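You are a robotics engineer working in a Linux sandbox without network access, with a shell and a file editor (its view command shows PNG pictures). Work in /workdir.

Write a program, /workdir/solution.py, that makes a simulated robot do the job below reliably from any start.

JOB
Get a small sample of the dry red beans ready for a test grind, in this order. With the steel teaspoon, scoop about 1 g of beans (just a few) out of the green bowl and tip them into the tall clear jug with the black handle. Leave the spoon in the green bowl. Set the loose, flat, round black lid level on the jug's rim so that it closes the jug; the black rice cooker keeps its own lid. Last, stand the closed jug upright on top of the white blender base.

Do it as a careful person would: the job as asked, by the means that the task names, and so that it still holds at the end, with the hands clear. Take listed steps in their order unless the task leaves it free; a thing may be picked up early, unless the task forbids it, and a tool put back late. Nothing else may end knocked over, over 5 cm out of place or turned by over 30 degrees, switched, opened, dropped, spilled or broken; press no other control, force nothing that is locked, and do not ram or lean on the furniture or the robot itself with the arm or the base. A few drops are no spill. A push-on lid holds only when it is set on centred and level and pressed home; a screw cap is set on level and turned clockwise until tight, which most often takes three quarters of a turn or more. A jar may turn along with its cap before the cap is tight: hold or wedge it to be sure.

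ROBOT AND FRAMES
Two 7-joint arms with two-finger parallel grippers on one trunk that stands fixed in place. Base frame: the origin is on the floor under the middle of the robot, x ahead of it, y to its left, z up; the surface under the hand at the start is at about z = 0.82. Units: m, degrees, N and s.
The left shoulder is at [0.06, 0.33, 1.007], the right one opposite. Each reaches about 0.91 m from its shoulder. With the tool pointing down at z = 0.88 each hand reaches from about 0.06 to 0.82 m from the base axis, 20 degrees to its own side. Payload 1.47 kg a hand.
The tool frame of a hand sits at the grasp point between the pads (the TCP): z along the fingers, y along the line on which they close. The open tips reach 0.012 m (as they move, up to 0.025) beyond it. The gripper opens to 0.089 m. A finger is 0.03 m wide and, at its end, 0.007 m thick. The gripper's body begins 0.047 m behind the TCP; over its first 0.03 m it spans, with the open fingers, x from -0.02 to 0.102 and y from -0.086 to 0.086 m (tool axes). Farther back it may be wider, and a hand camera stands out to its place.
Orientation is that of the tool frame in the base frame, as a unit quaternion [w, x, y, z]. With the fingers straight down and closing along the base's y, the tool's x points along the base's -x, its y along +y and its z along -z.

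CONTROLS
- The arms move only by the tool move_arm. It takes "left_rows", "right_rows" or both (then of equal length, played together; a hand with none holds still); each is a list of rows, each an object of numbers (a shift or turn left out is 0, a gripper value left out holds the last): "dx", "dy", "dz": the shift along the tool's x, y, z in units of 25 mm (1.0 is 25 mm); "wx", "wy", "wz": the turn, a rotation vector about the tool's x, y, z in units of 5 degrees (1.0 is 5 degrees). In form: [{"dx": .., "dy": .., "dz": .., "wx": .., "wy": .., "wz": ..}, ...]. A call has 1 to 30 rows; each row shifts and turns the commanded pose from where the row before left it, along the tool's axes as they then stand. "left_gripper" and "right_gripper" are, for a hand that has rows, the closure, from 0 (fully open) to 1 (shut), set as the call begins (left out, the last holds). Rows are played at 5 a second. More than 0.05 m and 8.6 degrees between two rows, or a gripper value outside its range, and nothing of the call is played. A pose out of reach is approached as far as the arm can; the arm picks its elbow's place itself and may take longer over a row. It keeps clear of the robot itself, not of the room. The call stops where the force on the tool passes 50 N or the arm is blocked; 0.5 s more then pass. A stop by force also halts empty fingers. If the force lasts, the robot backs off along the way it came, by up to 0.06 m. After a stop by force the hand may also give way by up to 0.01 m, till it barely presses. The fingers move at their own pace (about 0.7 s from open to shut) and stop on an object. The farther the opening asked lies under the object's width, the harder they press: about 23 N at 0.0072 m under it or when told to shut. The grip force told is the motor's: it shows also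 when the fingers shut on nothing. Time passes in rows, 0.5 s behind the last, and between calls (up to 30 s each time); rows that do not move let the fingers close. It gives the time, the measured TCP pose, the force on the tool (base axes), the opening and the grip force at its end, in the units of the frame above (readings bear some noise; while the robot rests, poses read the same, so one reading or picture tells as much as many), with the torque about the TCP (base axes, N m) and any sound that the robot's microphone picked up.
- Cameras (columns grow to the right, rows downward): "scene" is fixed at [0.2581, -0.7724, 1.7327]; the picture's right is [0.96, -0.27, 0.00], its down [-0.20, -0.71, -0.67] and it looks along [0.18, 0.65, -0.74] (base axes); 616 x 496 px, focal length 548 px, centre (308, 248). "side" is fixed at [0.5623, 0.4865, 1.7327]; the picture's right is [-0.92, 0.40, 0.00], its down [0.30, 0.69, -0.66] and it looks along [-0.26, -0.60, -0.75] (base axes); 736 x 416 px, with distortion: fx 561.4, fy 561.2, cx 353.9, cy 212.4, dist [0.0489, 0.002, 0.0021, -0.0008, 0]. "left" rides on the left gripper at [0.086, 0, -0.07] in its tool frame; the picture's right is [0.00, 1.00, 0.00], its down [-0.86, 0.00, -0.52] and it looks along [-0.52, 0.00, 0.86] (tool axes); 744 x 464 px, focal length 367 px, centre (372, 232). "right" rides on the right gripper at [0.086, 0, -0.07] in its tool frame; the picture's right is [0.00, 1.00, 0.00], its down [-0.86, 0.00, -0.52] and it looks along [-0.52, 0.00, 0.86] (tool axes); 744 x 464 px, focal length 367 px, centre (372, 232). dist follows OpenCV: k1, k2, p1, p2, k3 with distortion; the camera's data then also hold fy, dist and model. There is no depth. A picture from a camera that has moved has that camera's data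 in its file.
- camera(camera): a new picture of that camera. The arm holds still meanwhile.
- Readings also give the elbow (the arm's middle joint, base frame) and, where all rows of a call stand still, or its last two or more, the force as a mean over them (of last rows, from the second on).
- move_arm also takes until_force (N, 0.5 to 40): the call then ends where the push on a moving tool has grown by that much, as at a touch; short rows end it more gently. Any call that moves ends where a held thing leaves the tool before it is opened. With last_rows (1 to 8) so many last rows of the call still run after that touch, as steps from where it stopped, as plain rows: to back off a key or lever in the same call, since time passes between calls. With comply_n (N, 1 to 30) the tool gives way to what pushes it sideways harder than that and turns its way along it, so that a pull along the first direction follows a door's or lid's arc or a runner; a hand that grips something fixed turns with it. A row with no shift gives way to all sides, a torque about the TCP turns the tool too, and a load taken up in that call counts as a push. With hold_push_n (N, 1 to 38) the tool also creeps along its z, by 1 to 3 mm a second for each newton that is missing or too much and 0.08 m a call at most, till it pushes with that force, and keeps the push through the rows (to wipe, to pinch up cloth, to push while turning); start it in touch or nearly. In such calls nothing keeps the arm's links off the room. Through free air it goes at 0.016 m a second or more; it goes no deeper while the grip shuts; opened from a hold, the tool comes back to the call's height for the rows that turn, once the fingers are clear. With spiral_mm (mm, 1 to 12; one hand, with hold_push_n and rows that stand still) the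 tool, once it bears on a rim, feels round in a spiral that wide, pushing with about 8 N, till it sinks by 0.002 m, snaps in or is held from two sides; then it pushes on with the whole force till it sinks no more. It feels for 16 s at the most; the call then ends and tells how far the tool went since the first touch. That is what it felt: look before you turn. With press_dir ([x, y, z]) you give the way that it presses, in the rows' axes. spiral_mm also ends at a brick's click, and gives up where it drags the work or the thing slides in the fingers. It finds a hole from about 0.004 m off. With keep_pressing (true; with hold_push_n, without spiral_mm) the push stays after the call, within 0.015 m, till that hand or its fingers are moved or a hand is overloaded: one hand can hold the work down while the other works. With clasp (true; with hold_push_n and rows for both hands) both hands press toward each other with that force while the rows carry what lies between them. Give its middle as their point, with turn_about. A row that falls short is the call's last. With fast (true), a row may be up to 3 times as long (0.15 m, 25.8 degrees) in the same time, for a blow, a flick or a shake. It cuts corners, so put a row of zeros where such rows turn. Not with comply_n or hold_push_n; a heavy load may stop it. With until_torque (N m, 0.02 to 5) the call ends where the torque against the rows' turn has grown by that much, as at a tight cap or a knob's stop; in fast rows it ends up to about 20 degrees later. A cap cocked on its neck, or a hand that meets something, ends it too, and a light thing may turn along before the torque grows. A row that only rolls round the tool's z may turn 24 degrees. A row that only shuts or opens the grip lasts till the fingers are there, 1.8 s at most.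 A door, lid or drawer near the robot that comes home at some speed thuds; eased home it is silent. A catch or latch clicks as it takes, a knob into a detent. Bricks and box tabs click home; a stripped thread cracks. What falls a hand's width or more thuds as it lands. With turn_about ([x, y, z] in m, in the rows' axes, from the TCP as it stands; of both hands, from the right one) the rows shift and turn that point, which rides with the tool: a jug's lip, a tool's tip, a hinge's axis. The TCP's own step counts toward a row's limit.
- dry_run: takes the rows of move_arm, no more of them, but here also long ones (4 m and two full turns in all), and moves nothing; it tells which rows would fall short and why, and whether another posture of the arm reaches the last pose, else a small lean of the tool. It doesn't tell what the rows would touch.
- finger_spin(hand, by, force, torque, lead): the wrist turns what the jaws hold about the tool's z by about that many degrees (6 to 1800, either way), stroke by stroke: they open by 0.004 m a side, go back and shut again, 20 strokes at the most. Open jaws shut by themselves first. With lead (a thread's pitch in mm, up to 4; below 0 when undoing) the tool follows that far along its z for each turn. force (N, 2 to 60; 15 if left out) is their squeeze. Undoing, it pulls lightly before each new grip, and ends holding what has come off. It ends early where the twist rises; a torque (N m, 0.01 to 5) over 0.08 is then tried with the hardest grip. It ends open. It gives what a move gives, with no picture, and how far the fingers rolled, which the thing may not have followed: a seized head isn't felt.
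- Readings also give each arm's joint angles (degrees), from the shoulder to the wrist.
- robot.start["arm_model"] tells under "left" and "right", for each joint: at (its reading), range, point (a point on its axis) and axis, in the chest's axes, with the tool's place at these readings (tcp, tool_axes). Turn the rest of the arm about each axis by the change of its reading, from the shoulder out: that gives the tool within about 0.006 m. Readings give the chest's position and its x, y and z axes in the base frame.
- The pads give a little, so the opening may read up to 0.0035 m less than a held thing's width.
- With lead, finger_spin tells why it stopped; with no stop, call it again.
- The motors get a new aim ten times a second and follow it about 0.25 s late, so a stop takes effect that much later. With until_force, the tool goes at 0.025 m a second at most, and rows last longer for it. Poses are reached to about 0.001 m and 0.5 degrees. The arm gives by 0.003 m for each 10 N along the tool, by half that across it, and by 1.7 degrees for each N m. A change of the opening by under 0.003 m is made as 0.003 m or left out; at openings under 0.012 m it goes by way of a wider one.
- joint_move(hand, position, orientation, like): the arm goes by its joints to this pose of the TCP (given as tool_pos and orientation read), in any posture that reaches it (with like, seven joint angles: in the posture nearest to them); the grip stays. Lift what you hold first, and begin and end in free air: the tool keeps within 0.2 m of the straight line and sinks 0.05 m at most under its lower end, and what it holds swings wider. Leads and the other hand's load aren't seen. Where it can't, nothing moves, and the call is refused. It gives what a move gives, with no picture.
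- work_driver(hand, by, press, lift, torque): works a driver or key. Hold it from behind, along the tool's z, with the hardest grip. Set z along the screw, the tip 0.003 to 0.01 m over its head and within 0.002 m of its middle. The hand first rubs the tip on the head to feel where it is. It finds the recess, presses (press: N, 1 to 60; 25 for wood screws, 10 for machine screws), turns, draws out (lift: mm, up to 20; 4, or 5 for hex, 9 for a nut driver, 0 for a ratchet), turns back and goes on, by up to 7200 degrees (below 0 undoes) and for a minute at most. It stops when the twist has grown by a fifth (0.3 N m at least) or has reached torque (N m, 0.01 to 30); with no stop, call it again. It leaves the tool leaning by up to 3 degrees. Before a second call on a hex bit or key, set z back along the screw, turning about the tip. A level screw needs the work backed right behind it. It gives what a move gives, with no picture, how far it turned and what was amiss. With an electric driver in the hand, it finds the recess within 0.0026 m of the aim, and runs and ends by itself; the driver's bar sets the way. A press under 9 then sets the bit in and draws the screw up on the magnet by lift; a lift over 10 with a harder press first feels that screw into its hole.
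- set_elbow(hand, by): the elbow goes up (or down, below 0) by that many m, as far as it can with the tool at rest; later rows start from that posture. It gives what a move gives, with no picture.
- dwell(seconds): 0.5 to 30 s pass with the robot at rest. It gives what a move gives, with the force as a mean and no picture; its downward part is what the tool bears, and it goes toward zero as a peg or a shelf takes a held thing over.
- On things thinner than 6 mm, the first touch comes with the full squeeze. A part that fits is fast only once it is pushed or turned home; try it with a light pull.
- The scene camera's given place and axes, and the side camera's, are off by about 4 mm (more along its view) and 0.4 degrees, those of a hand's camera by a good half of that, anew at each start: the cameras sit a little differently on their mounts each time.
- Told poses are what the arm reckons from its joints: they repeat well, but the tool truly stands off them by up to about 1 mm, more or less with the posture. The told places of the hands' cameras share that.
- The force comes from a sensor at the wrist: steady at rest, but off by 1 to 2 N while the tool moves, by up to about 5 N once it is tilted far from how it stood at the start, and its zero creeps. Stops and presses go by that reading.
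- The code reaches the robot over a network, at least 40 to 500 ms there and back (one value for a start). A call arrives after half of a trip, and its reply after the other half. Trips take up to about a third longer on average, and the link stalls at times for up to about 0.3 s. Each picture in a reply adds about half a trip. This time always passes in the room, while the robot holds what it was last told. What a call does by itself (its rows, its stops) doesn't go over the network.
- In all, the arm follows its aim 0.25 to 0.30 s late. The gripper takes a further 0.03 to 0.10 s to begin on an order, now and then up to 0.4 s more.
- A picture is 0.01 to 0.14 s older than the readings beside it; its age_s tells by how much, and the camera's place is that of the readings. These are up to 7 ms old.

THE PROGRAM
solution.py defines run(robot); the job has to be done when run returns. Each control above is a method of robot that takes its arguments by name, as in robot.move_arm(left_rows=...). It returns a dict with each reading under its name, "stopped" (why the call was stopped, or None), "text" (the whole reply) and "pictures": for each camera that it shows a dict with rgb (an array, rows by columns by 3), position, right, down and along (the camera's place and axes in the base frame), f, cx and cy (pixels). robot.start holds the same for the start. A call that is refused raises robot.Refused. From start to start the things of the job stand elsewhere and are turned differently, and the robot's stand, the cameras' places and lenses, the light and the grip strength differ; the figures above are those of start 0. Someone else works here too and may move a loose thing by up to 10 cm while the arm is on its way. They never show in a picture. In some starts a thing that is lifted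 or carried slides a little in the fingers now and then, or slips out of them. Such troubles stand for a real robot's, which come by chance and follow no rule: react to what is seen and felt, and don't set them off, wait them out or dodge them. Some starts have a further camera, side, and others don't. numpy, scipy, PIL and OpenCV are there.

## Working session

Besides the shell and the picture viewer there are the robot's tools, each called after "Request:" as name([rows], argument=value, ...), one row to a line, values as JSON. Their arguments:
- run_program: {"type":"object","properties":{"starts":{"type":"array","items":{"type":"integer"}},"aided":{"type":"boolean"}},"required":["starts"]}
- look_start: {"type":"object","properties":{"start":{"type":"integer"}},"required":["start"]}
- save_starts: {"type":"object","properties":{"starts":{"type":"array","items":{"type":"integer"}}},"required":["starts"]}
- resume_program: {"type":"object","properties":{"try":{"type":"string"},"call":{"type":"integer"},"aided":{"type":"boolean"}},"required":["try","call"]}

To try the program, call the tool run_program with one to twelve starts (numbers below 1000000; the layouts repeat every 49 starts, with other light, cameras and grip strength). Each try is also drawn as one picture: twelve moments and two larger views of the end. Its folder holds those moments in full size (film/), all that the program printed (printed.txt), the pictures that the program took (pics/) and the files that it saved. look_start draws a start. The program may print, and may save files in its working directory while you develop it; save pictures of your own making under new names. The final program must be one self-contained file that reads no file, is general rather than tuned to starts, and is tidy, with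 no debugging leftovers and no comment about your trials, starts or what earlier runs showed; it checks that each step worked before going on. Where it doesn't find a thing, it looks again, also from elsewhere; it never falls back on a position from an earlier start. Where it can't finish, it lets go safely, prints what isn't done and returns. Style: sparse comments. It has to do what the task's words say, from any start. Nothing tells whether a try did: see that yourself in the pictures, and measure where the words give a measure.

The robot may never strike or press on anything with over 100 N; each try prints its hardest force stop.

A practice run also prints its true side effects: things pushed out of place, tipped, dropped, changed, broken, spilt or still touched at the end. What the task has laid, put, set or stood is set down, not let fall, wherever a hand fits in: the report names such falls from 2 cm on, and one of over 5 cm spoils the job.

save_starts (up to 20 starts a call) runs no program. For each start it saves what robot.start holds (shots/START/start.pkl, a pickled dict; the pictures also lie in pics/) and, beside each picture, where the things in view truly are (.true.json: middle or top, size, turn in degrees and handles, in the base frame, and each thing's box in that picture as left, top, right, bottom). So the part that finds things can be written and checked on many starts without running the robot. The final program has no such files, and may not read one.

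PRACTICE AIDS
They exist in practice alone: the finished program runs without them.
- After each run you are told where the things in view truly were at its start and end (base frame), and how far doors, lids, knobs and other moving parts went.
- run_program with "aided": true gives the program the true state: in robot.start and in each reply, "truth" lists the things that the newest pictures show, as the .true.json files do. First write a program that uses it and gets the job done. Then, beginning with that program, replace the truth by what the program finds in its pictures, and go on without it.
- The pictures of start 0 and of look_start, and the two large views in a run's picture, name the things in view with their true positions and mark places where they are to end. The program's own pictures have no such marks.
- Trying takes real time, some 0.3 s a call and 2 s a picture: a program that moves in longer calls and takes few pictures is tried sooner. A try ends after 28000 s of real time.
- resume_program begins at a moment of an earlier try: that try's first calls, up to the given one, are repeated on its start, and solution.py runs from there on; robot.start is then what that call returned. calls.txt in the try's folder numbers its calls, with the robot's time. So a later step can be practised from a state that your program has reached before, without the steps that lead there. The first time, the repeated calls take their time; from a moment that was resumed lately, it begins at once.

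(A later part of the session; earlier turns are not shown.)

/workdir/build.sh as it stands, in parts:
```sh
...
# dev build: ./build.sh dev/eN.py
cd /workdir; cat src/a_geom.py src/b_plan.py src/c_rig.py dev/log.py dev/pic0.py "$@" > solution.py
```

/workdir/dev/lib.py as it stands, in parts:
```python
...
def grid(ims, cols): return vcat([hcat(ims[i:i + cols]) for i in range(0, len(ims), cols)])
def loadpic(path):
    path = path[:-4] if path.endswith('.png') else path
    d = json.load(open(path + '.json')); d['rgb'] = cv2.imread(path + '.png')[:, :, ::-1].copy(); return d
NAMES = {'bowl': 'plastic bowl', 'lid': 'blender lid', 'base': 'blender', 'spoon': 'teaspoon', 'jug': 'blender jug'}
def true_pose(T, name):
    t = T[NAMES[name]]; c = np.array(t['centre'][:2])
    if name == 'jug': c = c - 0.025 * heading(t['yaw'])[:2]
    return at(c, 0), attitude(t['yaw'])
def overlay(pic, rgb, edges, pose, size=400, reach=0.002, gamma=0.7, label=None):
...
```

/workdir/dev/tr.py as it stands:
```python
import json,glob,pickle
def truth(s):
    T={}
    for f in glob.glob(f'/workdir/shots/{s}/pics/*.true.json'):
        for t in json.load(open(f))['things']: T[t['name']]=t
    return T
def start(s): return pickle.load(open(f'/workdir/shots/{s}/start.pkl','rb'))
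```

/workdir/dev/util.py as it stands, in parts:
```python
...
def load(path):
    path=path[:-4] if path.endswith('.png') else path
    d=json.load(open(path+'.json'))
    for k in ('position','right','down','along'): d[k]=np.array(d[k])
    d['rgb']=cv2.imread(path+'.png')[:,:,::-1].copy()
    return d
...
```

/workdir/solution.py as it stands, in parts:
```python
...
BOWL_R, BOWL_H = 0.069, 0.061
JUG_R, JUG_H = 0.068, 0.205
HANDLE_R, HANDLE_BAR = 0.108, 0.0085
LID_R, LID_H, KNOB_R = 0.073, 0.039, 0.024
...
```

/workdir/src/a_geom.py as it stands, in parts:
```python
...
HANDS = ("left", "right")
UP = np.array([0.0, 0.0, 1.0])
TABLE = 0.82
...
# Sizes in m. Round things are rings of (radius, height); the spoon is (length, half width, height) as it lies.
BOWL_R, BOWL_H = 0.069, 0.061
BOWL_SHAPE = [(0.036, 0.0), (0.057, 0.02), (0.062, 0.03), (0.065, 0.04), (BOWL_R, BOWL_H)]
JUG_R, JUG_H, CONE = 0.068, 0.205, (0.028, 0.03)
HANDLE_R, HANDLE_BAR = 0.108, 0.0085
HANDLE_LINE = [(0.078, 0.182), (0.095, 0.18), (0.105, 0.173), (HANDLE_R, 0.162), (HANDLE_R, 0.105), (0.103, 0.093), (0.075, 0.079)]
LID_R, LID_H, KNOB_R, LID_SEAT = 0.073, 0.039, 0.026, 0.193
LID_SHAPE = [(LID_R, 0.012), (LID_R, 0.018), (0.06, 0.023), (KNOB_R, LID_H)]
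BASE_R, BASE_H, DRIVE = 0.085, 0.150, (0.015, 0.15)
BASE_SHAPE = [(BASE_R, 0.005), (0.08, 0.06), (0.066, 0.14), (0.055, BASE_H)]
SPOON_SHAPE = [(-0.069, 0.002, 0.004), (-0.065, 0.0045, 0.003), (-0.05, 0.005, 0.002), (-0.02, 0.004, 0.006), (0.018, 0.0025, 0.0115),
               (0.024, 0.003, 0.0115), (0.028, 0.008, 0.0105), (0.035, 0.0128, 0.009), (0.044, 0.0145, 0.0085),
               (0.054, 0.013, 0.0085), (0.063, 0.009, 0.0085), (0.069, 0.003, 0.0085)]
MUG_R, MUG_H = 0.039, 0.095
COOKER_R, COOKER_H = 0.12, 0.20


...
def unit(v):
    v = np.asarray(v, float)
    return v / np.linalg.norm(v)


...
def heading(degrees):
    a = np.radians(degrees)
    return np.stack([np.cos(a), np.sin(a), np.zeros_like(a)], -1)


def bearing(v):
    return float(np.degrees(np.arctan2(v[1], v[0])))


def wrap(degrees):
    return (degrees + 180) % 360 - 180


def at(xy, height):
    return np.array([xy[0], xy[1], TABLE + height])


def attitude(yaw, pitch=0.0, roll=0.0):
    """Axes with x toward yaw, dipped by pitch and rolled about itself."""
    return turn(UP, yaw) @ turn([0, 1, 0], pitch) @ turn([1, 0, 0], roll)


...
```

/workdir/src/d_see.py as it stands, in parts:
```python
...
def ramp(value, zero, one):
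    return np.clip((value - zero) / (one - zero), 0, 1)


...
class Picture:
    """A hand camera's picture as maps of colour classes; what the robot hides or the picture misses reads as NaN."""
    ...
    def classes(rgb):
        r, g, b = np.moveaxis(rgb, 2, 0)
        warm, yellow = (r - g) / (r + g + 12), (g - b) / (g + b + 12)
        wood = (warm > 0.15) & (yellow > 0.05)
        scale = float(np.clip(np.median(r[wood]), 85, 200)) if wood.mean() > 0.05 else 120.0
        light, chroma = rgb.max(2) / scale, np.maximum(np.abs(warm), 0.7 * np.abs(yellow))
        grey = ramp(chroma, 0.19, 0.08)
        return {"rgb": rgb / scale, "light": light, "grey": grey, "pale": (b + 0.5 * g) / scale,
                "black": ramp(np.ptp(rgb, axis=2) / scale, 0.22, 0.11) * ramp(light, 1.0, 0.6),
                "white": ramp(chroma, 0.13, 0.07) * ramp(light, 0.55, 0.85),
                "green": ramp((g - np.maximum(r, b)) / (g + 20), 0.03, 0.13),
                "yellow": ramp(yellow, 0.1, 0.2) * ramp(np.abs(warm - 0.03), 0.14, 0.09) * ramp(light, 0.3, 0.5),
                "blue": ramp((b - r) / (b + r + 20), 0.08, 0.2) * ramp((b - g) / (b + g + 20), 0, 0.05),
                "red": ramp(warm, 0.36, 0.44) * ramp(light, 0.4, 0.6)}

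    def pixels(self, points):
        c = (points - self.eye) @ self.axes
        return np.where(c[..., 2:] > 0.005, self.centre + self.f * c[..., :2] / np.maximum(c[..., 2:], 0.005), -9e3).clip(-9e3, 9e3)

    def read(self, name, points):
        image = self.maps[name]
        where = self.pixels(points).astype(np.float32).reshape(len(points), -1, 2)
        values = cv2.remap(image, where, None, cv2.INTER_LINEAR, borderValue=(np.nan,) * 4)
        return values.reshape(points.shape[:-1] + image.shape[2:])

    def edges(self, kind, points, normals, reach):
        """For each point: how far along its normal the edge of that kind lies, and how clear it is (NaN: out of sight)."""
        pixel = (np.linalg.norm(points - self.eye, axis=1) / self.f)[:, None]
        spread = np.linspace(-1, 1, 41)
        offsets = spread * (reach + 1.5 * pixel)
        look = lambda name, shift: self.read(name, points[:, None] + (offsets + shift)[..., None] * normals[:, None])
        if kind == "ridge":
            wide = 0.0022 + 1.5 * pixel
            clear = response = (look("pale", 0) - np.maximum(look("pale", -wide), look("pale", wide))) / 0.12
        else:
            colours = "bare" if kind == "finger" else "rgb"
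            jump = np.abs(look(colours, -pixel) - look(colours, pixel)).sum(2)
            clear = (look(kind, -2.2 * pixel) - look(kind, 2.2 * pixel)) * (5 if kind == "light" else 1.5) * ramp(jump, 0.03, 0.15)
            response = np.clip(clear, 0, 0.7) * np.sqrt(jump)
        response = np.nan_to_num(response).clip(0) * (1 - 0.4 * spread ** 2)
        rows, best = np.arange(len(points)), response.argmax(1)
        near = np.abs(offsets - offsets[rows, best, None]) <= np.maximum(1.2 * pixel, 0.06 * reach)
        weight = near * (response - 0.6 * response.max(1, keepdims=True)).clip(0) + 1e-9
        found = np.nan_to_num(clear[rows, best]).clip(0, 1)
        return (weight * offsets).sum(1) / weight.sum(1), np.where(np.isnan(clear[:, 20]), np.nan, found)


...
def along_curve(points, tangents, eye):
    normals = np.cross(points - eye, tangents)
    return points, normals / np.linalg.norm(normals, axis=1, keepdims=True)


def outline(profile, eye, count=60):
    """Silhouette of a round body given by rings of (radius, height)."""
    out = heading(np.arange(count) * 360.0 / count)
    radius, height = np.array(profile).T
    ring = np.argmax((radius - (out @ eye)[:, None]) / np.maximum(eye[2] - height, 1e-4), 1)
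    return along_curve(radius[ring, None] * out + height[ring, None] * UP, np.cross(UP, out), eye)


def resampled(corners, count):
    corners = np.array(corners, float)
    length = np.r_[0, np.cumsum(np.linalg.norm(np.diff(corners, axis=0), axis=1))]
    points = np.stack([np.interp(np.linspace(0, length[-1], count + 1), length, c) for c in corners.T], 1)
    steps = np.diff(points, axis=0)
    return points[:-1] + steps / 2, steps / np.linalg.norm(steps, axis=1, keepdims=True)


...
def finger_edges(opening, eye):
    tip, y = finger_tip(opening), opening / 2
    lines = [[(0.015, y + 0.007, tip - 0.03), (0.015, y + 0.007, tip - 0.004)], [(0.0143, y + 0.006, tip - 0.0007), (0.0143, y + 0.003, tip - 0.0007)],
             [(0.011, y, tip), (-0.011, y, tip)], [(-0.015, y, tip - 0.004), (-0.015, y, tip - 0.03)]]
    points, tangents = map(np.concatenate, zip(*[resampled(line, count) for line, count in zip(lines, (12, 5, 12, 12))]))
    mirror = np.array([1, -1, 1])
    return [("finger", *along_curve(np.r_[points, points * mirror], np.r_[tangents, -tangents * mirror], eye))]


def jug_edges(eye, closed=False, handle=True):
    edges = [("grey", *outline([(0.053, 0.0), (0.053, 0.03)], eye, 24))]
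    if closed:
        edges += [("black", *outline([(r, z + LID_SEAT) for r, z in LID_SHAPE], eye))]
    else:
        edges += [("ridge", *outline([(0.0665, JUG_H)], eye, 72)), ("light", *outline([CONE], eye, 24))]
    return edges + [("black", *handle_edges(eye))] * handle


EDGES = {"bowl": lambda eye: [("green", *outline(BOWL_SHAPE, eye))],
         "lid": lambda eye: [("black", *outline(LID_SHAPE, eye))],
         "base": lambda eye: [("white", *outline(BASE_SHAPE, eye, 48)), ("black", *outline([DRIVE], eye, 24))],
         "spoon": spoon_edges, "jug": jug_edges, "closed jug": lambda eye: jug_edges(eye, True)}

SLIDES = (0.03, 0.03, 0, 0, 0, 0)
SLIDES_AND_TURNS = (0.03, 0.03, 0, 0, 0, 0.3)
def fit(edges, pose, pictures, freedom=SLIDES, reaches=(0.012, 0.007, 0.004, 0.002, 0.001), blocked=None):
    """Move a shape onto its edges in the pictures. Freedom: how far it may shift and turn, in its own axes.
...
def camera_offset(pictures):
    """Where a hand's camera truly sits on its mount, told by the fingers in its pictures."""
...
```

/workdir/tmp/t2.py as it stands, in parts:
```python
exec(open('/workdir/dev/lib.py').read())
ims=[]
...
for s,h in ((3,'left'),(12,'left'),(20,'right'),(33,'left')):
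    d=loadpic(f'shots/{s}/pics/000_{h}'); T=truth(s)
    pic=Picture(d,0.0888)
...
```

View /workdir/tmp/o.png

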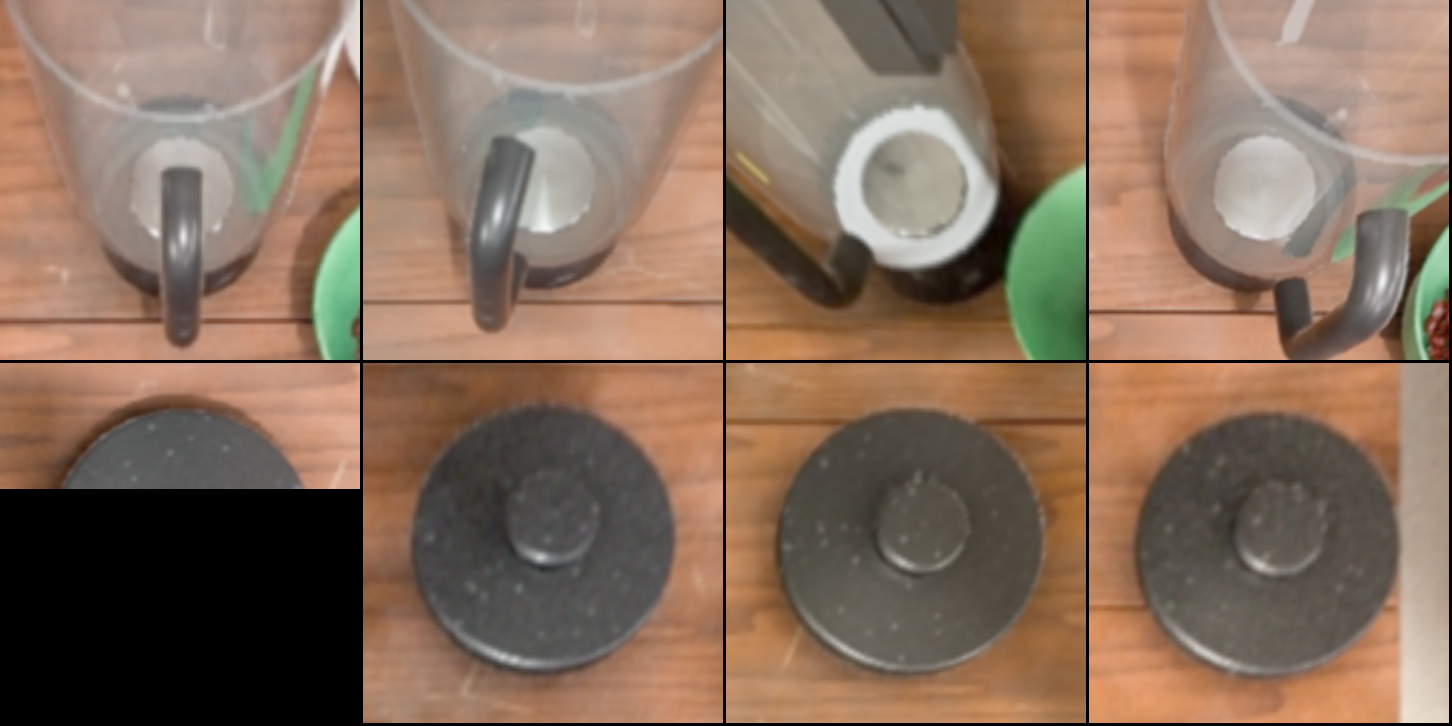

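```bash
cd /workdir && python3 - <<'E'
import re
s=open('src/d_see.py').read()
s=s.replace('''            clear = (look(kind, -2.2 * pixel) - look(kind, 2.2 * pixel)) * (5 if kind == "light" else 1.5) * ramp(jump, 0.03, 0.15)
''','''            clear = ramp(jump, 0.03, 0.15) * (3 * jump if kind == "any" else 1.5 * (look(kind, -2.2 * pixel) - look(kind, 2.2 * pixel)))
''')
s=s.replace('''                "white": ramp''','''                "slate": ramp(chroma, 0.17, 0.07) * ramp(light, 1.1, 0.7),
                "white": ramp''')
s=s.replace('''    edges = [("grey", *outline([(0.053, 0.0), (0.053, 0.03)], eye, 24))]
    if closed:
        edges += [("black", *outline([(r, z + LID_SEAT) for r, z in LID_SHAPE], eye))]
    else:
        edges += [("ridge", *outline([(0.0665, JUG_H)], eye, 72)), ("light", *outline([CONE], eye, 24))]
''','''    points, normals = outline([COLLAR], eye, 36)
    near = points[:, :2] @ eye[:2] > 0.04 * COLLAR[0] + 0.5 * COLLAR[0] * np.hypot(*eye[:2])
    edges = [("black", points[near], normals[near])] if near.any() else []
    if closed:
        edges += [("slate", *outline([(r, z + LID_SEAT) for r, z in LID_SHAPE], eye))]
    else:
        edges += [("ridge", *outline([RIM], eye, 72)), ("any", *outline([CONE], eye, 24))]
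''')
s=s.replace('"lid": lambda eye: [("black"','"lid": lambda eye: [("slate"')
open('src/d_see.py','w').write(s)
s=open('src/a_geom.py').read()
s=s.replace('JUG_R, JUG_H, CONE = 0.068, 0.205, (0.028, 0.03)','JUG_R, JUG_H = 0.068, 0.205\nRIM, CONE, COLLAR = (0.067, JUG_H), (0.028, 0.03), (0.047, 0.002)')
open('src/a_geom.py','w').write(s)
E
cat > tmp/t3.py <<'E'
exec(open('/workdir/dev/lib.py').read())
import collections
res=collections.defaultdict(list); err=collections.defaultdict(list)
for s in range(0,52):
  for h in HANDS:
    d=loadpic(f'shots/{s}/pics/000_{h}'); T=truth(s)
    pic=Picture(d,0.0888)
    for n in ('bowl','lid','base','jug','spoon'):
        if NAMES[n] not in T: continue
        tp=true_pose(T,n)
        pose,f,sight=fit(EDGES[n],tp,[pic],SLIDES_AND_TURNS if n in('jug','spoon') else SLIDES)
        if sight<0.8: continue
        p,r=pose; eye=r.T@(pic.eye-p)
        dv=unit(np.r_[(p-pic.eye)[:2],0]); e=(p-tp[0])*1000
        err[n].append((f,e[0],e[1],e@dv,wrap(bearing(r[:,0])-bearing(tp[1][:,0]))))
        if f<0.55: continue
        for i,(k,P,N) in enumerate(EDGES[n](eye)):
            m,c=pic.edges(k,p+P@r.T,N@r.T,0.003)
            for P_,N_,m_,c_ in zip(P,N,m,c):
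                if np.isnan(c_): continue
                far=int(np.sign(N_[:2]@(-eye[:2])))
                key=(n,i,k,round(P_[2],3),far) if not (n=='spoon' or (n=='jug' and len(P)>40 and k=='black')) else (n,k,round(P_[0]*50)/50,round(P_[2]*25)/25)
                res[key].append((m_*1000,c_))
for n,e in err.items():
    e=np.array(e); print(n,len(e),'found pct',np.percentile(e[:,0],[0,10,50]).round(2),'mean',e[:,1:].mean(0).round(1),'std',e[:,1:].std(0).round(1))
for k in sorted(res,key=str):
    a=np.array(res[k]); g=a[:,1]>0.3
    if len(a)>60: print([float(x) if isinstance(x,float) else x for x in k],len(a),'clear %.2f miss %.2f'%(g.mean(),np.median(a[g,0]) if g.any() else 9))
E
time python3 tmp/t3.py
```

```text
bowl 94 found pct [0.93 1.   1.  ] mean [1.1 0.2 0.6 0. ] std [2.4 2.6 2.8 0. ]
base 67 found pct [0.38 0.63 0.7 ] mean [ 3.8 -0.   3.9  0. ] std [3.3 2.8 3.5 0. ]
jug 94 found pct [0.58 0.72 0.85] mean [-1.3 -0.3 -1.6  0.3] std [2.2 2.8 2.6 0.5]
lid 75 found pct [0.89 0.93 1.  ] mean [ 2.9 -1.5  3.2  0. ] std [2.3 3.  3.  0. ]
spoon 72 found pct [0.81 0.94 1.  ] mean [0.7 0.7 0.9 0.2] std [2.2 3.2 2.8 0.9]
['base', 0, 'white', 0.005, -1] 1434 clear 0.98 miss -0.67
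['base', 0, 'white', 0.06, -1] 67 clear 0.91 miss 2.90
['base', 0, 'white', 0.14, 1] 642 clear 0.31 miss -0.67
['base', 0, 'white', 0.15, 1] 752 clear 0.12 miss 0.11
['base', 1, 'black', 0.15, -1] 768 clear 1.00 miss 0.42
['base', 1, 'black', 0.15, 1] 766 clear 1.00 miss -1.41
['bowl', 0, 'green', 0.02, -1] 114 clear 1.00 miss 0.29
['bowl', 0, 'green', 0.03, -1] 738 clear 1.00 miss -0.47
['bowl', 0, 'green', 0.04, -1] 544 clear 1.00 miss -0.12
['bowl', 0, 'green', 0.061, -1] 1383 clear 1.00 miss 0.37
['bowl', 0, 'green', 0.061, 1] 2812 clear 1.00 miss 0.05
['jug', 'black', 0.08, 0.08] 565 clear 0.88 miss -0.32
['jug', 'black', 0.08, 0.16] 188 clear 0.98 miss -0.29
['jug', 'black', 0.08, 0.2] 241 clear 0.99 miss -0.40
['jug', 'black', 0.1, 0.08] 570 clear 0.76 miss -0.57
['jug', 'black', 0.1, 0.12] 810 clear 0.95 miss -0.47
['jug', 'black', 0.1, 0.16] 1067 clear 0.99 miss -0.37
['jug', 'black', 0.1, 0.2] 178 clear 0.97 miss -0.35
['jug', 'black', 0.12, 0.08] 94 clear 0.98 miss -1.05
['jug', 'black', 0.12, 0.12] 498 clear 0.98 miss -0.76
['jug', 'black', 0.12, 0.16] 388 clear 1.00 miss -0.39
['jug', 0, 'black', 0.002, -1] 923 clear 0.83 miss 2.35
['jug', 1, 'ridge', 0.205, -1] 3214 clear 0.97 miss 0.20
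['jug', 1, 'ridge', 0.205, 1] 2841 clear 0.84 miss 1.45
['jug', 2, 'any', 0.03, -1] 1128 clear 0.99 miss 0.79
['jug', 2, 'any', 0.03, 1] 1128 clear 0.99 miss 0.77
['lid', 0, 'slate', 0.012, -1] 1861 clear 1.00 miss -0.38
['lid', 0, 'slate', 0.018, -1] 381 clear 1.00 miss -0.10
['lid', 0, 'slate', 0.018, 1] 2210 clear 0.99 miss -0.16
['spoon', 'grey', -0.02, 0.0] 1080 clear 0.99 miss -0.38
['spoon', 'grey', -0.04, 0.0] 1004 clear 0.99 miss -0.32
['spoon', 'grey', -0.06, 0.0] 1092 clear 1.00 miss -0.03
['spoon', 'grey', 0.0, 0.0] 1080 clear 1.00 miss -0.52
['spoon', 'grey', 0.02, 0.0] 1149 clear 0.99 miss -0.19
['spoon', 'grey', 0.04, 0.0] 1121 clear 0.98 miss -0.14
['spoon', 'grey', 0.06, 0.0] 1199 clear 0.99 miss 0.12
real	0m11.241s
user	0m11.167s
sys	0m0.224s
```

```bash
cd /workdir && cat > tmp/t4.py <<'E'
exec(open('/workdir/dev/lib.py').read())
import collections
F={'drive':('base','black',0.0145,0.15,None),'foot':('base','white',0.083,0.005,-1),'rim':('jug','ridge',0.0677,0.205,None),'cone':('jug','any',0.0288,0.03,None),'collar':('jug','black',0.049,0.002,-1),
'lidfar':('lid','slate',0.073,0.018,1),'lidnear':('lid','slate',0.073,0.012,-1),'bowlfar':('bowl','green',0.069,0.061,1),'basetop':('base','white',0.066,0.14,1)}
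R=collections.defaultdict(list)
for s in range(0,52):
  for h in HANDS:
    d=loadpic(f'shots/{s}/pics/000_{h}'); T=truth(s)
    pic=Picture(d,0.0888)
    for key,(n,k,r,z,side) in F.items():
        if NAMES[n] not in T: continue
        p,_=true_pose(T,n); eye=pic.eye-p
        P,N=outline([(r,z)],eye,48)
        m,c=pic.edges(k,p+P,N,0.007)
        for P_,N_,m_,c_ in zip(P,N,m,c):
            far=-unit(P_[:2])@eye[:2]/np.hypot(*eye[:2])
            if c_>0.5 and (side is None or far*side>0.3): R[key].append((N_[:2]@unit(P_[:2]),N_[2],N_[0],N_[1],m_))
for key,a in R.items():
    a=np.array(a); f=least_squares(lambda x:(a[:,:2]@x-a[:,4])*1000,[0,0],loss='soft_l1',f_scale=2).x
    g=least_squares(lambda x:(a[:,:4]@x-a[:,4])*1000,[0,0,0,0],loss='soft_l1',f_scale=2).x
    print(key,len(a),'r %.4f z %.4f'%(F[key][2]+f[0],F[key][3]+f[1]),' | dr dz dx dy',(g*1000).round(1))
E
time python3 tmp/t4.py
```

```text
drive 3575 r 0.0140 z 0.1505  | dr dz dx dy [-0.5  0.8 -0.4  0.1]
foot 1855 r 0.0843 z 0.0116  | dr dz dx dy [ 1.1  6.9 -0.5 -0.1]
rim 3775 r 0.0685 z 0.2049  | dr dz dx dy [ 0.7  0.2 -0.3 -0.4]
cone 4810 r 0.0290 z 0.0278  | dr dz dx dy [ 0.2 -2.7  0.3  0.2]
collar 1392 r 0.0488 z -0.0030  | dr dz dx dy [-0.3 -5.  -0.2 -0. ]
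lidfar 1523 r 0.0734 z 0.0205  | dr dz dx dy [ 0.2  2.1  0.7 -0.2]
lidnear 1797 r 0.0733 z 0.0206  | dr dz dx dy [0.3 8.7 0.8 0.5]
bowlfar 1919 r 0.0698 z 0.0605  | dr dz dx dy [ 0.7 -0.8  0.5  0.1]
basetop 175 r 0.0604 z 0.1471  | dr dz dx dy [-5.5  5.8  1.2 -1.6]
real	0m8.169s
user	0m8.197s
sys	0m0.156s
```

```bash
cd /workdir && python3 - <<'E'
s=open('src/a_geom.py').read()
s=s.replace('RIM, CONE, COLLAR = (0.067, JUG_H), (0.028, 0.03), (0.047, 0.002)','RIM, CONE, COLLAR = (0.0683, JUG_H), (0.029, 0.028), (0.05, 0.0)')
s=s.replace('BOWL_R, BOWL_H = 0.069, 0.061','BOWL_R, BOWL_H = 0.0695, 0.0607')
s=s.replace('HANDLE_R, HANDLE_BAR = 0.108, 0.0085','HANDLE_R, HANDLE_BAR = 0.108, 0.0081')
s=s.replace('JUG_R, JUG_H = 0.068, 0.205','JUG_R, JUG_H = 0.069, 0.205')
s=s.replace('LID_R, LID_H, KNOB_R, LID_SEAT = 0.073,','LID_R, LID_H, KNOB_R, LID_SEAT = 0.0733,')
s=s.replace('LID_SHAPE = [(LID_R, 0.012), (LID_R, 0.018), (0.06, 0.023), (KNOB_R, LID_H)]','LID_SHAPE = [(LID_R, 0.0205), (KNOB_R, LID_H)]')
s=s.replace('0.085, 0.150, (0.015, 0.15)','0.085, 0.150, (0.014, 0.15)')
s=s.replace('BASE_SHAPE = [(BASE_R, 0.005), (0.08, 0.06), (0.066, 0.14), (0.055, BASE_H)]','BASE_SHAPE = [(0.0843, 0.012), (0.082, 0.06), (0.065, 0.14), (0.055, BASE_H)]')
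s=s.replace('(-0.05, 0.005, 0.002), (-0.02, 0.004, 0.006), (0.018, 0.0025, 0.0115)','(-0.05, 0.0048, 0.002), (-0.02, 0.0036, 0.006), (0.018, 0.0021, 0.0115)').replace('(0.024, 0.003, 0.0115)','(0.024, 0.0028, 0.0115)')
open('src/a_geom.py','w').write(s)
s=open('src/d_see.py').read()
s=s.replace('''    lines = [[(0.015, y + 0.007, tip - 0.03), (0.015, y + 0.007, tip - 0.004)], [(0.0143, y + 0.006, tip - 0.0007), (0.0143, y + 0.003, tip - 0.0007)],
             [(0.011, y, tip), (-0.011, y, tip)], [(-0.015, y, tip - 0.004), (-0.015, y, tip - 0.03)]]''','''    lines = [[(0.016, y + 0.007, tip - 0.03), (0.016, y + 0.007, tip - 0.004)], [(0.0153, y + 0.006, tip - 0.001), (0.0153, y + 0.003, tip - 0.001)],
             [(0.012, y, tip - 0.0004), (-0.01, y, tip - 0.0004)], [(-0.014, y, tip - 0.004), (-0.014, y, tip - 0.03)]]''')
open('src/d_see.py','w').write(s)
E
cat > tmp/t3.py <<'E'
exec(open('/workdir/dev/lib.py').read())
import collections
err=collections.defaultdict(list); offs=[]
for s in range(0,52):
  for h in HANDS:
    d=loadpic(f'shots/{s}/pics/000_{h}'); T=truth(s)
    pic0=Picture(d,0.0888); off=camera_offset([pic0]); offs.append(off); pic1=Picture(d,0.0888,off)
    for c,pic in enumerate((pic0,pic1)):
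      for n in ('bowl','lid','base','jug','spoon'):
        if NAMES[n] not in T: continue
        tp=true_pose(T,n)
        pose,f,sight=fit(EDGES[n],tp,[pic],SLIDES_AND_TURNS if n in('jug','spoon') else SLIDES)
        if sight<0.8: continue
        p,r=pose; eye=r.T@(pic.eye-p)
        dv=unit(np.r_[(p-pic.eye)[:2],0]); e=(p-tp[0])*1000
        err[n,c].append((f,e[0],e[1],e@dv,wrap(bearing(r[:,0])-bearing(tp[1][:,0]))))
print(np.mean(offs,0)*1000,np.std(offs,0)*1000)
for n,e in sorted(err.items()):
    e=np.array(e); print(n,len(e),'found pct',np.percentile(e[:,0],[0,10,50]).round(2),'mean',e[:,1:].mean(0).round(1),'std',e[:,1:].std(0).round(1),'max',np.abs(e[:,1:3]).max().round(1))
E
time python3 tmp/t3.py
```

```text
[-0.3104 -0.119   0.3031] [1.6687 1.4249 2.2852]
('base', 0) 67 found pct [0.66 0.67 0.71] mean [-0.1  0.1 -0.1  0. ] std [3.  2.6 3.3 0. ] max 7.2
('base', 1) 67 found pct [0.64 0.67 0.71] mean [ 0.  -0.1 -0.   0. ] std [2.1 1.7 2.2 0. ] max 8.1
('bowl', 0) 94 found pct [0.93 1.   1.  ] mean [0.8 0.1 0.4 0. ] std [2.4 2.5 2.7 0. ] max 7.9
('bowl', 1) 93 found pct [0.9 1.  1. ] mean [ 0.9 -0.1  0.4  0. ] std [1.8 1.5 1.8 0. ] max 6.5
('jug', 0) 94 found pct [0.67 0.78 0.89] mean [-0.4 -0.2 -0.4  0.2] std [2.1 2.7 2.5 0.7] max 7.7
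('jug', 1) 94 found pct [0.67 0.78 0.9 ] mean [-0.1 -0.3 -0.2  0.2] std [1.4 1.6 1.7 0.6] max 6.0
('lid', 0) 75 found pct [0.87 0.94 1.  ] mean [1.  0.3 0.4 0. ] std [2.2 2.6 2.7 0. ] max 6.2
('lid', 1) 75 found pct [0.87 0.98 1.  ] mean [1.2 0.1 0.6 0. ] std [1.7 1.7 1.7 0. ] max 6.2
('spoon', 0) 72 found pct [0.81 0.94 1.  ] mean [0.7 0.8 0.9 0.2] std [2.2 3.2 2.8 0.9] max 13.3
('spoon', 1) 73 found pct [0.81 0.94 1.  ] mean [1.  0.5 1.  0.2] std [1.5 2.3 2.2 0.9] max 10.7
real	0m18.713s
user	0m18.761s
sys	0m0.136s
```

```bash
cd /workdir && cat > src/e_find.py <<'E'
# ---------------------------------------------------------------- finding things

CELL = 0.0025
GRID = np.stack(np.meshgrid(np.arange(0.1, 0.95, CELL), np.arange(-0.65, 0.6, CELL), [TABLE], indexing="ij"), -1)[:, :, 0]


def stencil(inside, around):
    return (inside / inside.sum() - around / max(around.sum(), 1)).astype(np.float32)


def round_stencil(inner, outer, margin):
    span = np.arange(-60, 61) * CELL
    r = np.hypot(span, span[:, None])
    inside = (r >= inner) & (r <= outer)
    return stencil(inside, ~inside & (r >= inner - margin) & (r <= outer + margin))


def spoon_stencil(yaw):
    span = np.arange(-34, 35) * CELL
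    along, across = np.moveaxis(np.stack(np.meshgrid(span, span, indexing="ij"), -1) @ attitude(yaw)[:2, :2], 2, 0)
    x, half, _ = np.array(SPOON_SHAPE).T
    beyond = np.maximum(np.abs(across) - np.interp(along, x, half), np.abs(along) - x[-1])
    return stencil((beyond < 0) / np.interp(along, x, half + 0.004), (beyond > 0.003) & (beyond < 0.01))


def marks(name):
    """What gives a thing away from afar: (class, height, stencil) for each turn that it may have."""
    if name == "spoon":
        return {yaw: [("grey", 0.007, spoon_stencil(yaw))] for yaw in range(0, 360, 8)}
    return {0: {"bowl": [("green", 0.05, round_stencil(0, BOWL_R, 0.02))],
                "lid": [("slate", 0.02, round_stencil(0, LID_R, 0.015))],
                "base": [("white", 0.09, round_stencil(0, 0.075, 0.04)), ("white", 0.012, round_stencil(0, BASE_R, 0.02)),
                         ("black", BASE_H, round_stencil(0, DRIVE[0], 0.015))],
                "jug": [("lines", JUG_H, round_stencil(RIM[0] - 0.002, RIM[0] + 0.002, 0.006)), ("grey", CONE[1], round_stencil(0, 0.04, 0.04))],
                "closed jug": [("slate", LID_SEAT + 0.02, round_stencil(0, LID_R, 0.015))],
                "cooker": [("black", 0.17, round_stencil(0, COOKER_R, 0.03)), ("black", 0.03, round_stencil(0, COOKER_R - 0.01, 0.03))],
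                }.get(name) or [(name, 0.09, round_stencil(0, MUG_R, 0.02)), (name, 0.01, round_stencil(0, MUG_R, 0.02))]}


def likely_places(name, pictures, near=None, count=4):
    laid, scores, turns = {}, [], marks(name)
    for signs in turns.values():
        for kind, height, _ in signs:
            if (kind, height) not in laid:
                laid[kind, height] = sum(np.nan_to_num(p.read(kind, GRID + height * UP)) for p in pictures)
        scores.append(sum(cv2.filter2D(laid[kind, height], -1, kernel) for kind, height, kernel in signs))
    score, yaws = np.max(scores, 0), np.array(list(turns))[np.argmax(scores, 0)]
    if near is not None:
        score[np.linalg.norm(GRID - near, axis=2) > 0.14] = 0
    for _ in range(count):
        cell = np.unravel_index(score.argmax(), score.shape)
        if score[cell] < 0.15:
            break
        yield GRID[cell], attitude(yaws[cell])
        score[np.linalg.norm(GRID - GRID[cell], axis=2) < 0.02] = 0


def handle_turn(kind, line, p, pictures):
    """The turn at which a handle, a line of (radius, height), shows best against what is beside it."""
    yaws = np.arange(0.0, 360.0, 3.0)
    radius, _, height = resampled([(r, 0, z) for r, z in line], 16)[0].T
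    points = p + radius[:, None] * heading(yaws)[:, None] + height[:, None] * UP
    score = 0
    for picture in pictures:
        aside = 0.013 * along_curve(points, np.gradient(points, axis=1), picture.eye)[1]
        on, one, other = (picture.read(kind, points + k * aside) for k in (0, 1, -1))
        score = score + np.nan_to_num(on - 0.35 * (one + other)).mean(1)
    return attitude(yaws[np.argmax(score)])


HANDLES = {"jug": ("black", HANDLE_LINE), "closed jug": ("black", HANDLE_LINE), **{c: (c, MUG_HANDLE) for c in MUGS}}
ENOUGH = {"base": 0.5, "jug": 0.5, "closed jug": 0.55, "cooker": 0.4}


def refit(name, pose, pictures, blocked=None, reaches=(0.012, 0.007, 0.004, 0.002, 0.001)):
    turns = name in ("spoon", "jug", "closed jug")
    pose, found, in_sight = fit(EDGES[name], pose, pictures, SLIDES_AND_TURNS if turns else SLIDES, reaches, blocked)
    return pose, found >= ENOUGH.get(name, 0.65), found, in_sight


def search(name, pictures, near=None, blocked=None):
    """The pose of a thing, or None."""
    best, best_score = None, 0.0
    for p, r in likely_places(name, pictures, near):
        for reaches in ((0.025, 0.015, 0.008), (0.008, 0.004, 0.003, 0.002))[name == "spoon":]:
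            if name in HANDLES:
                r = handle_turn(*HANDLES[name], p, pictures)
            (p, r), good, found, in_sight = refit(name, (p, r), pictures, blocked, reaches)
        score = found * min(in_sight, 0.8)
        if good and in_sight > 0.4 and score > best_score:
            best, best_score = (p, r), score
    return best
E
python3 - <<'E'
s=open('/workdir/src/a_geom.py').read()
s=s.replace('MUG_R, MUG_H = 0.039, 0.095','MUGS, MUG_R, MUG_H = ("yellow", "blue", "red"), 0.039, 0.095\nMUG_HANDLE = [(0.048, 0.078), (0.068, 0.072), (0.073, 0.055), (0.066, 0.035), (0.048, 0.025)]')
open('/workdir/src/a_geom.py','w').write(s)
s=open('/workdir/src/d_see.py').read()
s=s.replace('''    return points, normals / np.linalg.norm(normals, axis=1, keepdims=True)''','''    return points, normals / np.linalg.norm(normals, axis=-1, keepdims=True)''')
s=s.replace('''        return {"rgb": rgb / scale, "light": light, "grey": grey, "pale": (b + 0.5 * g) / scale,''','''        pale = (b + 0.5 * g) / scale
        return {"rgb": rgb / scale, "light": light, "grey": grey, "pale": pale,
                "lines": ramp(cv2.morphologyEx(pale, cv2.MORPH_TOPHAT, np.ones((7, 7))), 0.03, 0.15),''')
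s=s.replace('''"closed jug": lambda eye: jug_edges(eye, True)}''','''"closed jug": lambda eye: jug_edges(eye, True),
         "cooker": lambda eye: [("black", *outline(COOKER_SHAPE, eye))],
         **{colour: lambda eye, c=colour: [(c, *outline([(MUG_R - 0.002, 0.003), (MUG_R, MUG_H)], eye, 40))] for colour in MUGS}}''')
open('/workdir/src/d_see.py','w').write(s)
s=open('/workdir/src/a_geom.py').read()
s=s.replace('COOKER_R, COOKER_H = 0.12, 0.20','COOKER_R, COOKER_H = 0.12, 0.20\nCOOKER_SHAPE = [(0.11, 0.02), (COOKER_R, 0.08), (COOKER_R, 0.19)]')
open('/workdir/src/a_geom.py','w').write(s)
E
cat >> dev/lib.py <<'E'
def true_things(s):
    out = {}; mugs = []
    for f in sorted(glob.glob(f'/workdir/shots/{s}/pics/*.true.json')):
        for t in json.load(open(f))['things']:
            if t['name'] == 'plastic mug' and not any(m['centre'] == t['centre'] for m in mugs): mugs.append(t)
    T = truth(s)
    for n in NAMES:
        if NAMES[n] in T: out[n] = true_pose(T, n)
    if 'rice cooker lid' in T: out['cooker'] = at(T['rice cooker lid']['centre'], 0), attitude(0)
    return out, [(at(np.array(t['centre'][:2]) - 0.0195 * heading(t['yaw'])[:2], 0), attitude(t['yaw'])) for t in mugs]
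E
cat > tmp/t5.py <<'E'
exec(open('/workdir/dev/lib.py').read())
import collections
err=collections.defaultdict(list); tm=collections.Counter()
for s in range(0,52):
    pics=[]
    for h in HANDS:
        d=loadpic(f'shots/{s}/pics/000_{h}'); pics.append(Picture(d,0.0888,camera_offset([Picture(d,0.0888)])))
    T,mugs=true_things(s); out=[]
    for n in ('bowl','lid','base','jug','spoon','cooker')+MUGS:
        t0=time.time(); pose=search(n,pics); tm[n]+=time.time()-t0
        if n in MUGS:
            if pose is None: out.append(f'{n}:none'); continue
            tp=min(mugs,key=lambda m:np.linalg.norm(m[0]-pose[0]))
        else: tp=T.get(n)
        if tp is None: continue
        if pose is None: out.append(f'{n}:none({refit(n,tp,pics)[2]:.2f},{refit(n,tp,pics)[3]:.2f})'); continue
        e=(pose[0]-tp[0])[:2]*1000; a=wrap(bearing(pose[1][:,0])-bearing(tp[1][:,0])) if n in HANDLES or n=='spoon' else 0
        if np.abs(e).max()>12 or abs(a)>12: out.append(f'{n}:{e.round().tolist()},{a:.0f}')
        else: err[n].append((*e,a))
    if out: print(s,len(mugs),*out)
for n,e in err.items(): print(n,len(e),np.mean(e,0).round(1),np.std(e,0).round(1),round(tm[n]/52,2))
E
time python3 tmp/t5.py
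```

```text
0 1 cooker:none(0.47,0.82) blue:[98.0, 131.0],4 red:none
1 1 yellow:[1.0, 4.0],-146 blue:[103.0, 134.0],-2 red:none
2 1 cooker:[-7.0, -18.0],0 blue:[100.0, 131.0],-2 red:noneTraceback (most recent call last):
  File "/workdir/tmp/t5.py", line 13, in <module>
    tp=min(mugs,key=lambda m:np.linalg.norm(m[0]-pose[0]))
ValueError: min() iterable argument is empty

real	0m6.711s
user	0m6.522s
sys	0m0.355s
```

```bash
cd /workdir && python3 - <<'E'
import json,glob,collections,numpy as np
D=collections.defaultdict(list)
for s in range(49):
    seen=set()
    for f in glob.glob(f'shots/{s}/pics/*.true.json'):
        for t in json.load(open(f))['things']:
            k=(t['name'],tuple(t['centre']))
            if k not in seen: seen.add(k); D[t['name']].append(t['centre']+[t.get('yaw',0)])
for n,a in D.items():
    a=np.array(a); print(n,len(a),a.min(0),a.max(0))
print(np.array(D['plastic mug']).round(2).tolist())
E
sed -i 's/tp=min(mugs,key=lambda m:np.linalg.norm(m\[0\]-pose\[0\]))/tp=min(mugs+[(UP*9,0)],key=lambda m:np.linalg.norm(m[0]-pose[0]))\n            if np.linalg.norm(tp[0]-pose[0])>0.06: out.append(f"{n}@{pose[0][:2].round(2)}"); continue/' tmp/t5.py; time python3 tmp/t5.py
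```

```text
teaspoon 49 [ 2.18e-01 -1.00e-01  8.27e-01 -1.78e+02] [  0.432   0.316   0.827 179.   ]
plastic bowl 49 [   0.256   -0.339    0.85  -180.   ] [5.40e-01 1.08e-01 8.50e-01 1.80e+02]
blender jug 49 [ 4.01e-01 -1.00e-01  9.23e-01 -1.80e+02] [  0.595   0.248   0.923 180.   ]
blender lid 49 [   0.26    -0.446    0.839 -169.   ] [ 5.63e-01 -1.16e-01  8.39e-01  1.78e+02]
blender 49 [   0.583   -0.367    0.895 -154.   ] [8.09e-01 1.41e-01 8.95e-01 1.80e+02]
rice cooker lid 21 [  0.619   0.12    1.035 -90.   ] [  0.713   0.4     1.035 -90.   ]
plastic mug 42 [ 0.304  0.116  0.868 20.   ] [ 0.498  0.457  0.868 20.   ]
rice cooker heat dial 16 [0.533 0.12  0.872 0.   ] [0.583 0.367 0.872 0.   ]
blender drive 14 [ 0.583 -0.332  0.966  0.   ] [0.731 0.038 0.966 0.   ]
blender speed dial 9 [ 0.546 -0.323  0.905  0.   ] [0.717 0.099 0.905 0.   ]
rice cooker 8 [  0.663   0.181   0.915 -90.   ] [  0.713   0.249   0.915 -90.   ]
[[0.35, 0.24, 0.87, 20.0], [0.46, 0.4, 0.87, 20.0], [0.3, 0.4, 0.87, 20.0], [0.35, 0.19, 0.87, 20.0], [0.45, 0.32, 0.87, 20.0], [0.35, 0.22, 0.87, 20.0], [0.45, 0.35, 0.87, 20.0], [0.35, 0.34, 0.87, 20.0], [0.35, 0.21, 0.87, 20.0], [0.39, 0.3, 0.87, 20.0], [0.4, 0.31, 0.87, 20.0], [0.4, 0.21, 0.87, 20.0], [0.41, 0.35, 0.87, 20.0], [0.4, 0.33, 0.87, 20.0], [0.46, 0.4, 0.87, 20.0], [0.4, 0.35, 0.87, 20.0], [0.35, 0.36, 0.87, 20.0], [0.35, 0.21, 0.87, 20.0], [0.35, 0.24, 0.87, 20.0], [0.45, 0.38, 0.87, 20.0], [0.47, 0.3, 0.87, 20.0], [0.35, 0.24, 0.87, 20.0], [0.45, 0.37, 0.87, 20.0], [0.44, 0.35, 0.87, 20.0], [0.35, 0.46, 0.87, 20.0], [0.35, 0.22, 0.87, 20.0], [0.45, 0.35, 0.87, 20.0], [0.35, 0.23, 0.87, 20.0], [0.45, 0.36, 0.87, 20.0], [0.35, 0.25, 0.87, 20.0], [0.4, 0.18, 0.87, 20.0], [0.5, 0.31, 0.87, 20.0], [0.35, 0.17, 0.87, 20.0], [0.35, 0.17, 0.87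, 20.0], [0.35, 0.23, 0.87, 20.0], [0.4, 0.29, 0.87, 20.0], [0.41, 0.35, 0.87, 20.0], [0.35, 0.27, 0.87, 20.0], [0.35, 0.12, 0.87, 20.0], [0.45, 0.25, 0.87, 20.0], [0.35, 0.2, 0.87, 20.0], [0.35, 0.23, 0.87, 20.0]]
0 1 cooker:none(0.47,0.82) blue@[0.43 0.37] red:none
1 1 yellow:[1.0, 4.0],-146 blue@[0.55 0.52] red:none
2 1 cooker:[-7.0, -18.0],0 blue@[0.39 0.52] red:none
3 0 yellow@[0.33 0.38] blue@[0.43 0.51] red:none
4 0 yellow@[0.3  0.34] blue@[0.39 0.47] red:none
5 2 spoon:none(1.00,0.16) cooker:[-4.0, -22.0],0 red@[0.33 0.44]
6 2 red@[0.33 0.47]
7 1 spoon:none(0.74,1.00) blue@[0.43 0.46] red@[0.33 0.59]
8 1 blue@[0.43 0.33] red@[0.33 0.46]
9 1 blue@[0.48 0.42] red@[0.38 0.55]
10 1 blue@[0.48 0.43] red@[0.38 0.56]
11 1 blue@[0.48 0.34] red@[0.38 0.47]
12 0 yellow@[0.38 0.45] blue@[0.48 0.58] red:none
13 0 yellow@[0.33 0.46] blue@[0.43 0.59] red:none
14 1 blue@[0.5  0.47] red@[0.4 0.6]
15 0 yellow@[0.33 0.27] blue@[0.43 0.4 ] red@[0.33 0.53]
16 1 blue@[0.48 0.46] red@[0.38 0.58]
17 1 blue@[0.54 0.52] red@[0.44 0.65]
18 0 yellow@[0.38 0.41] blue@[0.48 0.54] red:none
19 0 yellow@[0.35 0.39] blue@[0.45 0.52] red:none
20 0 yellow@[0.48 0.46] blue@[0.58 0.59] red:none
21 1 spoon:none(1.00,0.18) blue@[0.48 0.47] red@[0.38 0.6 ]
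22 1 spoon:none(1.00,0.10) cooker:[-5.0, -26.0],0 blue@[0.43 0.49] red:none
23 0 yellow@[0.37 0.29] blue@[0.47 0.42] red@[0.37 0.55]
24 0 yellow@[0.38 0.3 ] blue@[0.48 0.43] red@[0.38 0.56]
25 1 blue@[0.43 0.33] red@[0.33 0.46]
26 2 yellow:[-1.0, 3.0],-161 red:none
27 0 yellow@[0.37 0.39] blue@[0.47 0.52] red:none
28 0 yellow@[0.38 0.22] blue@[0.48 0.35] red@[0.38 0.48]
29 1 blue@[0.55 0.42] red@[0.45 0.55]
30 2 cooker:none(0.37,0.80) yellow:none red:none
31 1 blue@[0.53 0.47] red@[0.43 0.6 ]
32 1 base:none(0.92,0.40) blue@[0.43 0.58] red:none
33 2 cooker:none(0.47,0.68) red@[0.33 0.47]
34 2 cooker:none(0.44,0.80) red:none
35 1 spoon:none(0.00,0.00) cooker:[-7.0, -17.0],0 blue@[0.43 0.37] red@[0.33 0.5 ]
36 2 red:none
37 1 cooker:none(0.20,0.72) yellow:none blue@[0.43 0.3 ] red:none
38 0 yellow@[0.33 0.25] blue@[0.43 0.38] red@[0.33 0.51]
39 1 blue@[0.43 0.3 ] red@[0.33 0.42]
40 1 yellow:none blue@[0.43 0.36] red@[0.33 0.48]
41 0 yellow@[0.33 0.29] blue@[0.43 0.42] red@[0.33 0.55]
42 1 cooker:[-5.0, -13.0],0 yellow:none blue@[0.48 0.42] red:none
43 1 blue@[0.5  0.47] red@[0.4 0.6]
44 1 cooker:none(0.40,0.80) blue@[0.43 0.4 ] red:none
45 0 yellow@[0.33 0.27] blue@[0.43 0.4 ] red@[0.33 0.53]
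46 2 red@[0.33 0.37]
47 1 cooker:none(0.39,0.82) yellow:none blue@[0.43 0.33] red:none
48 1 cooker:[-7.0, -21.0],0 blue@[0.43 0.35] red@[0.33 0.48]
49 0 yellow@[0.33 0.24] blue@[0.43 0.37] red@[0.33 0.5 ]
50 0 yellow@[0.45 0.39] blue@[0.55 0.52] red:none
51 1 cooker:none(0.46,0.78) blue@[0.39 0.52] red:none
bowl 52 [1. 0. 0.] [1.4 1.3 0. ] 0.09
lid 52 [1.2 0.2 0. ] [1.3 1.4 0. ] 0.08
base 51 [ 0.1 -0.1  0. ] [2.  1.5 0. ] 0.14
jug 52 [-0.  -0.3  0.1] [1.1 1.1 0.7] 0.19
spoon 47 [1.3 0.5 0.1] [1.2 1.9 0.8] 0.45
yellow 28 [1.  0.4 3.7] [1.4 1.7 2.7] 0.1
blue 8 [ 1.4  1.5 -0.9] [1.2 2.  1.5] 0.1
cooker 8 [-6.5 -4.8  0. ] [5.3 2.2 0. ] 0.1
real	1m23.946s
user	1m22.714s
sys	0m2.168s
```

```bash
cd /workdir && cat > tmp/t6.py <<'E'
exec(open('/workdir/dev/lib.py').read())
ims=[]
for s,n in ((7,'spoon'),(30,'yellow'),(37,'yellow'),(40,'yellow'),(1,'yellow'),(0,'cooker'),(37,'cooker'),(22,'cooker'),(30,'cooker'),(48,'cooker')):
    d=loadpic(f'shots/{s}/pics/000_left'); pic=Picture(d,0.0888,camera_offset([Picture(d,0.0888)]))
    T,mugs=true_things(s)
    tp=T[n] if n in T else min(mugs,key=lambda m:m[0][1])
    r=refit(n,tp,[pic])
    ims.append(overlay(pic,d['rgb'],EDGES[n],tp,300,0.005,label=f'{s} {n} {r[2]:.2f} {r[3]:.2f}'))
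    if n=='yellow':
        u=pic.pixels(tp[0]+[0,0,0.06]).astype(int); print(s,d['rgb'][u[1]-8:u[1]+9:8,u[0]-8:u[0]+9:8].reshape(-1,3).tolist())
cv2.imwrite('tmp/o.png',grid(ims,5))
E
python3 tmp/t6.py
```

```text
30 [[151, 97, 1], [144, 93, 3], [105, 68, 5], [148, 95, 0], [131, 84, 2], [89, 56, 2], [218, 168, 73], [199, 149, 49], [96, 59, 0]]
37 [[84, 45, 1], [82, 46, 0], [54, 27, 0], [168, 114, 7], [178, 120, 1], [92, 53, 0], [173, 117, 5], [162, 109, 0], [132, 84, 0]]
40 [[74, 49, 2], [68, 44, 1], [32, 18, 0], [78, 51, 0], [64, 40, 0], [27, 14, 0], [90, 58, 0], [71, 46, 0], [31, 17, 0]]
1 [[223, 201, 159], [157, 119, 56], [86, 55, 0], [199, 162, 80], [193, 155, 57], [164, 125, 1], [187, 147, 40], [186, 147, 32], [189, 149, 36]]
```

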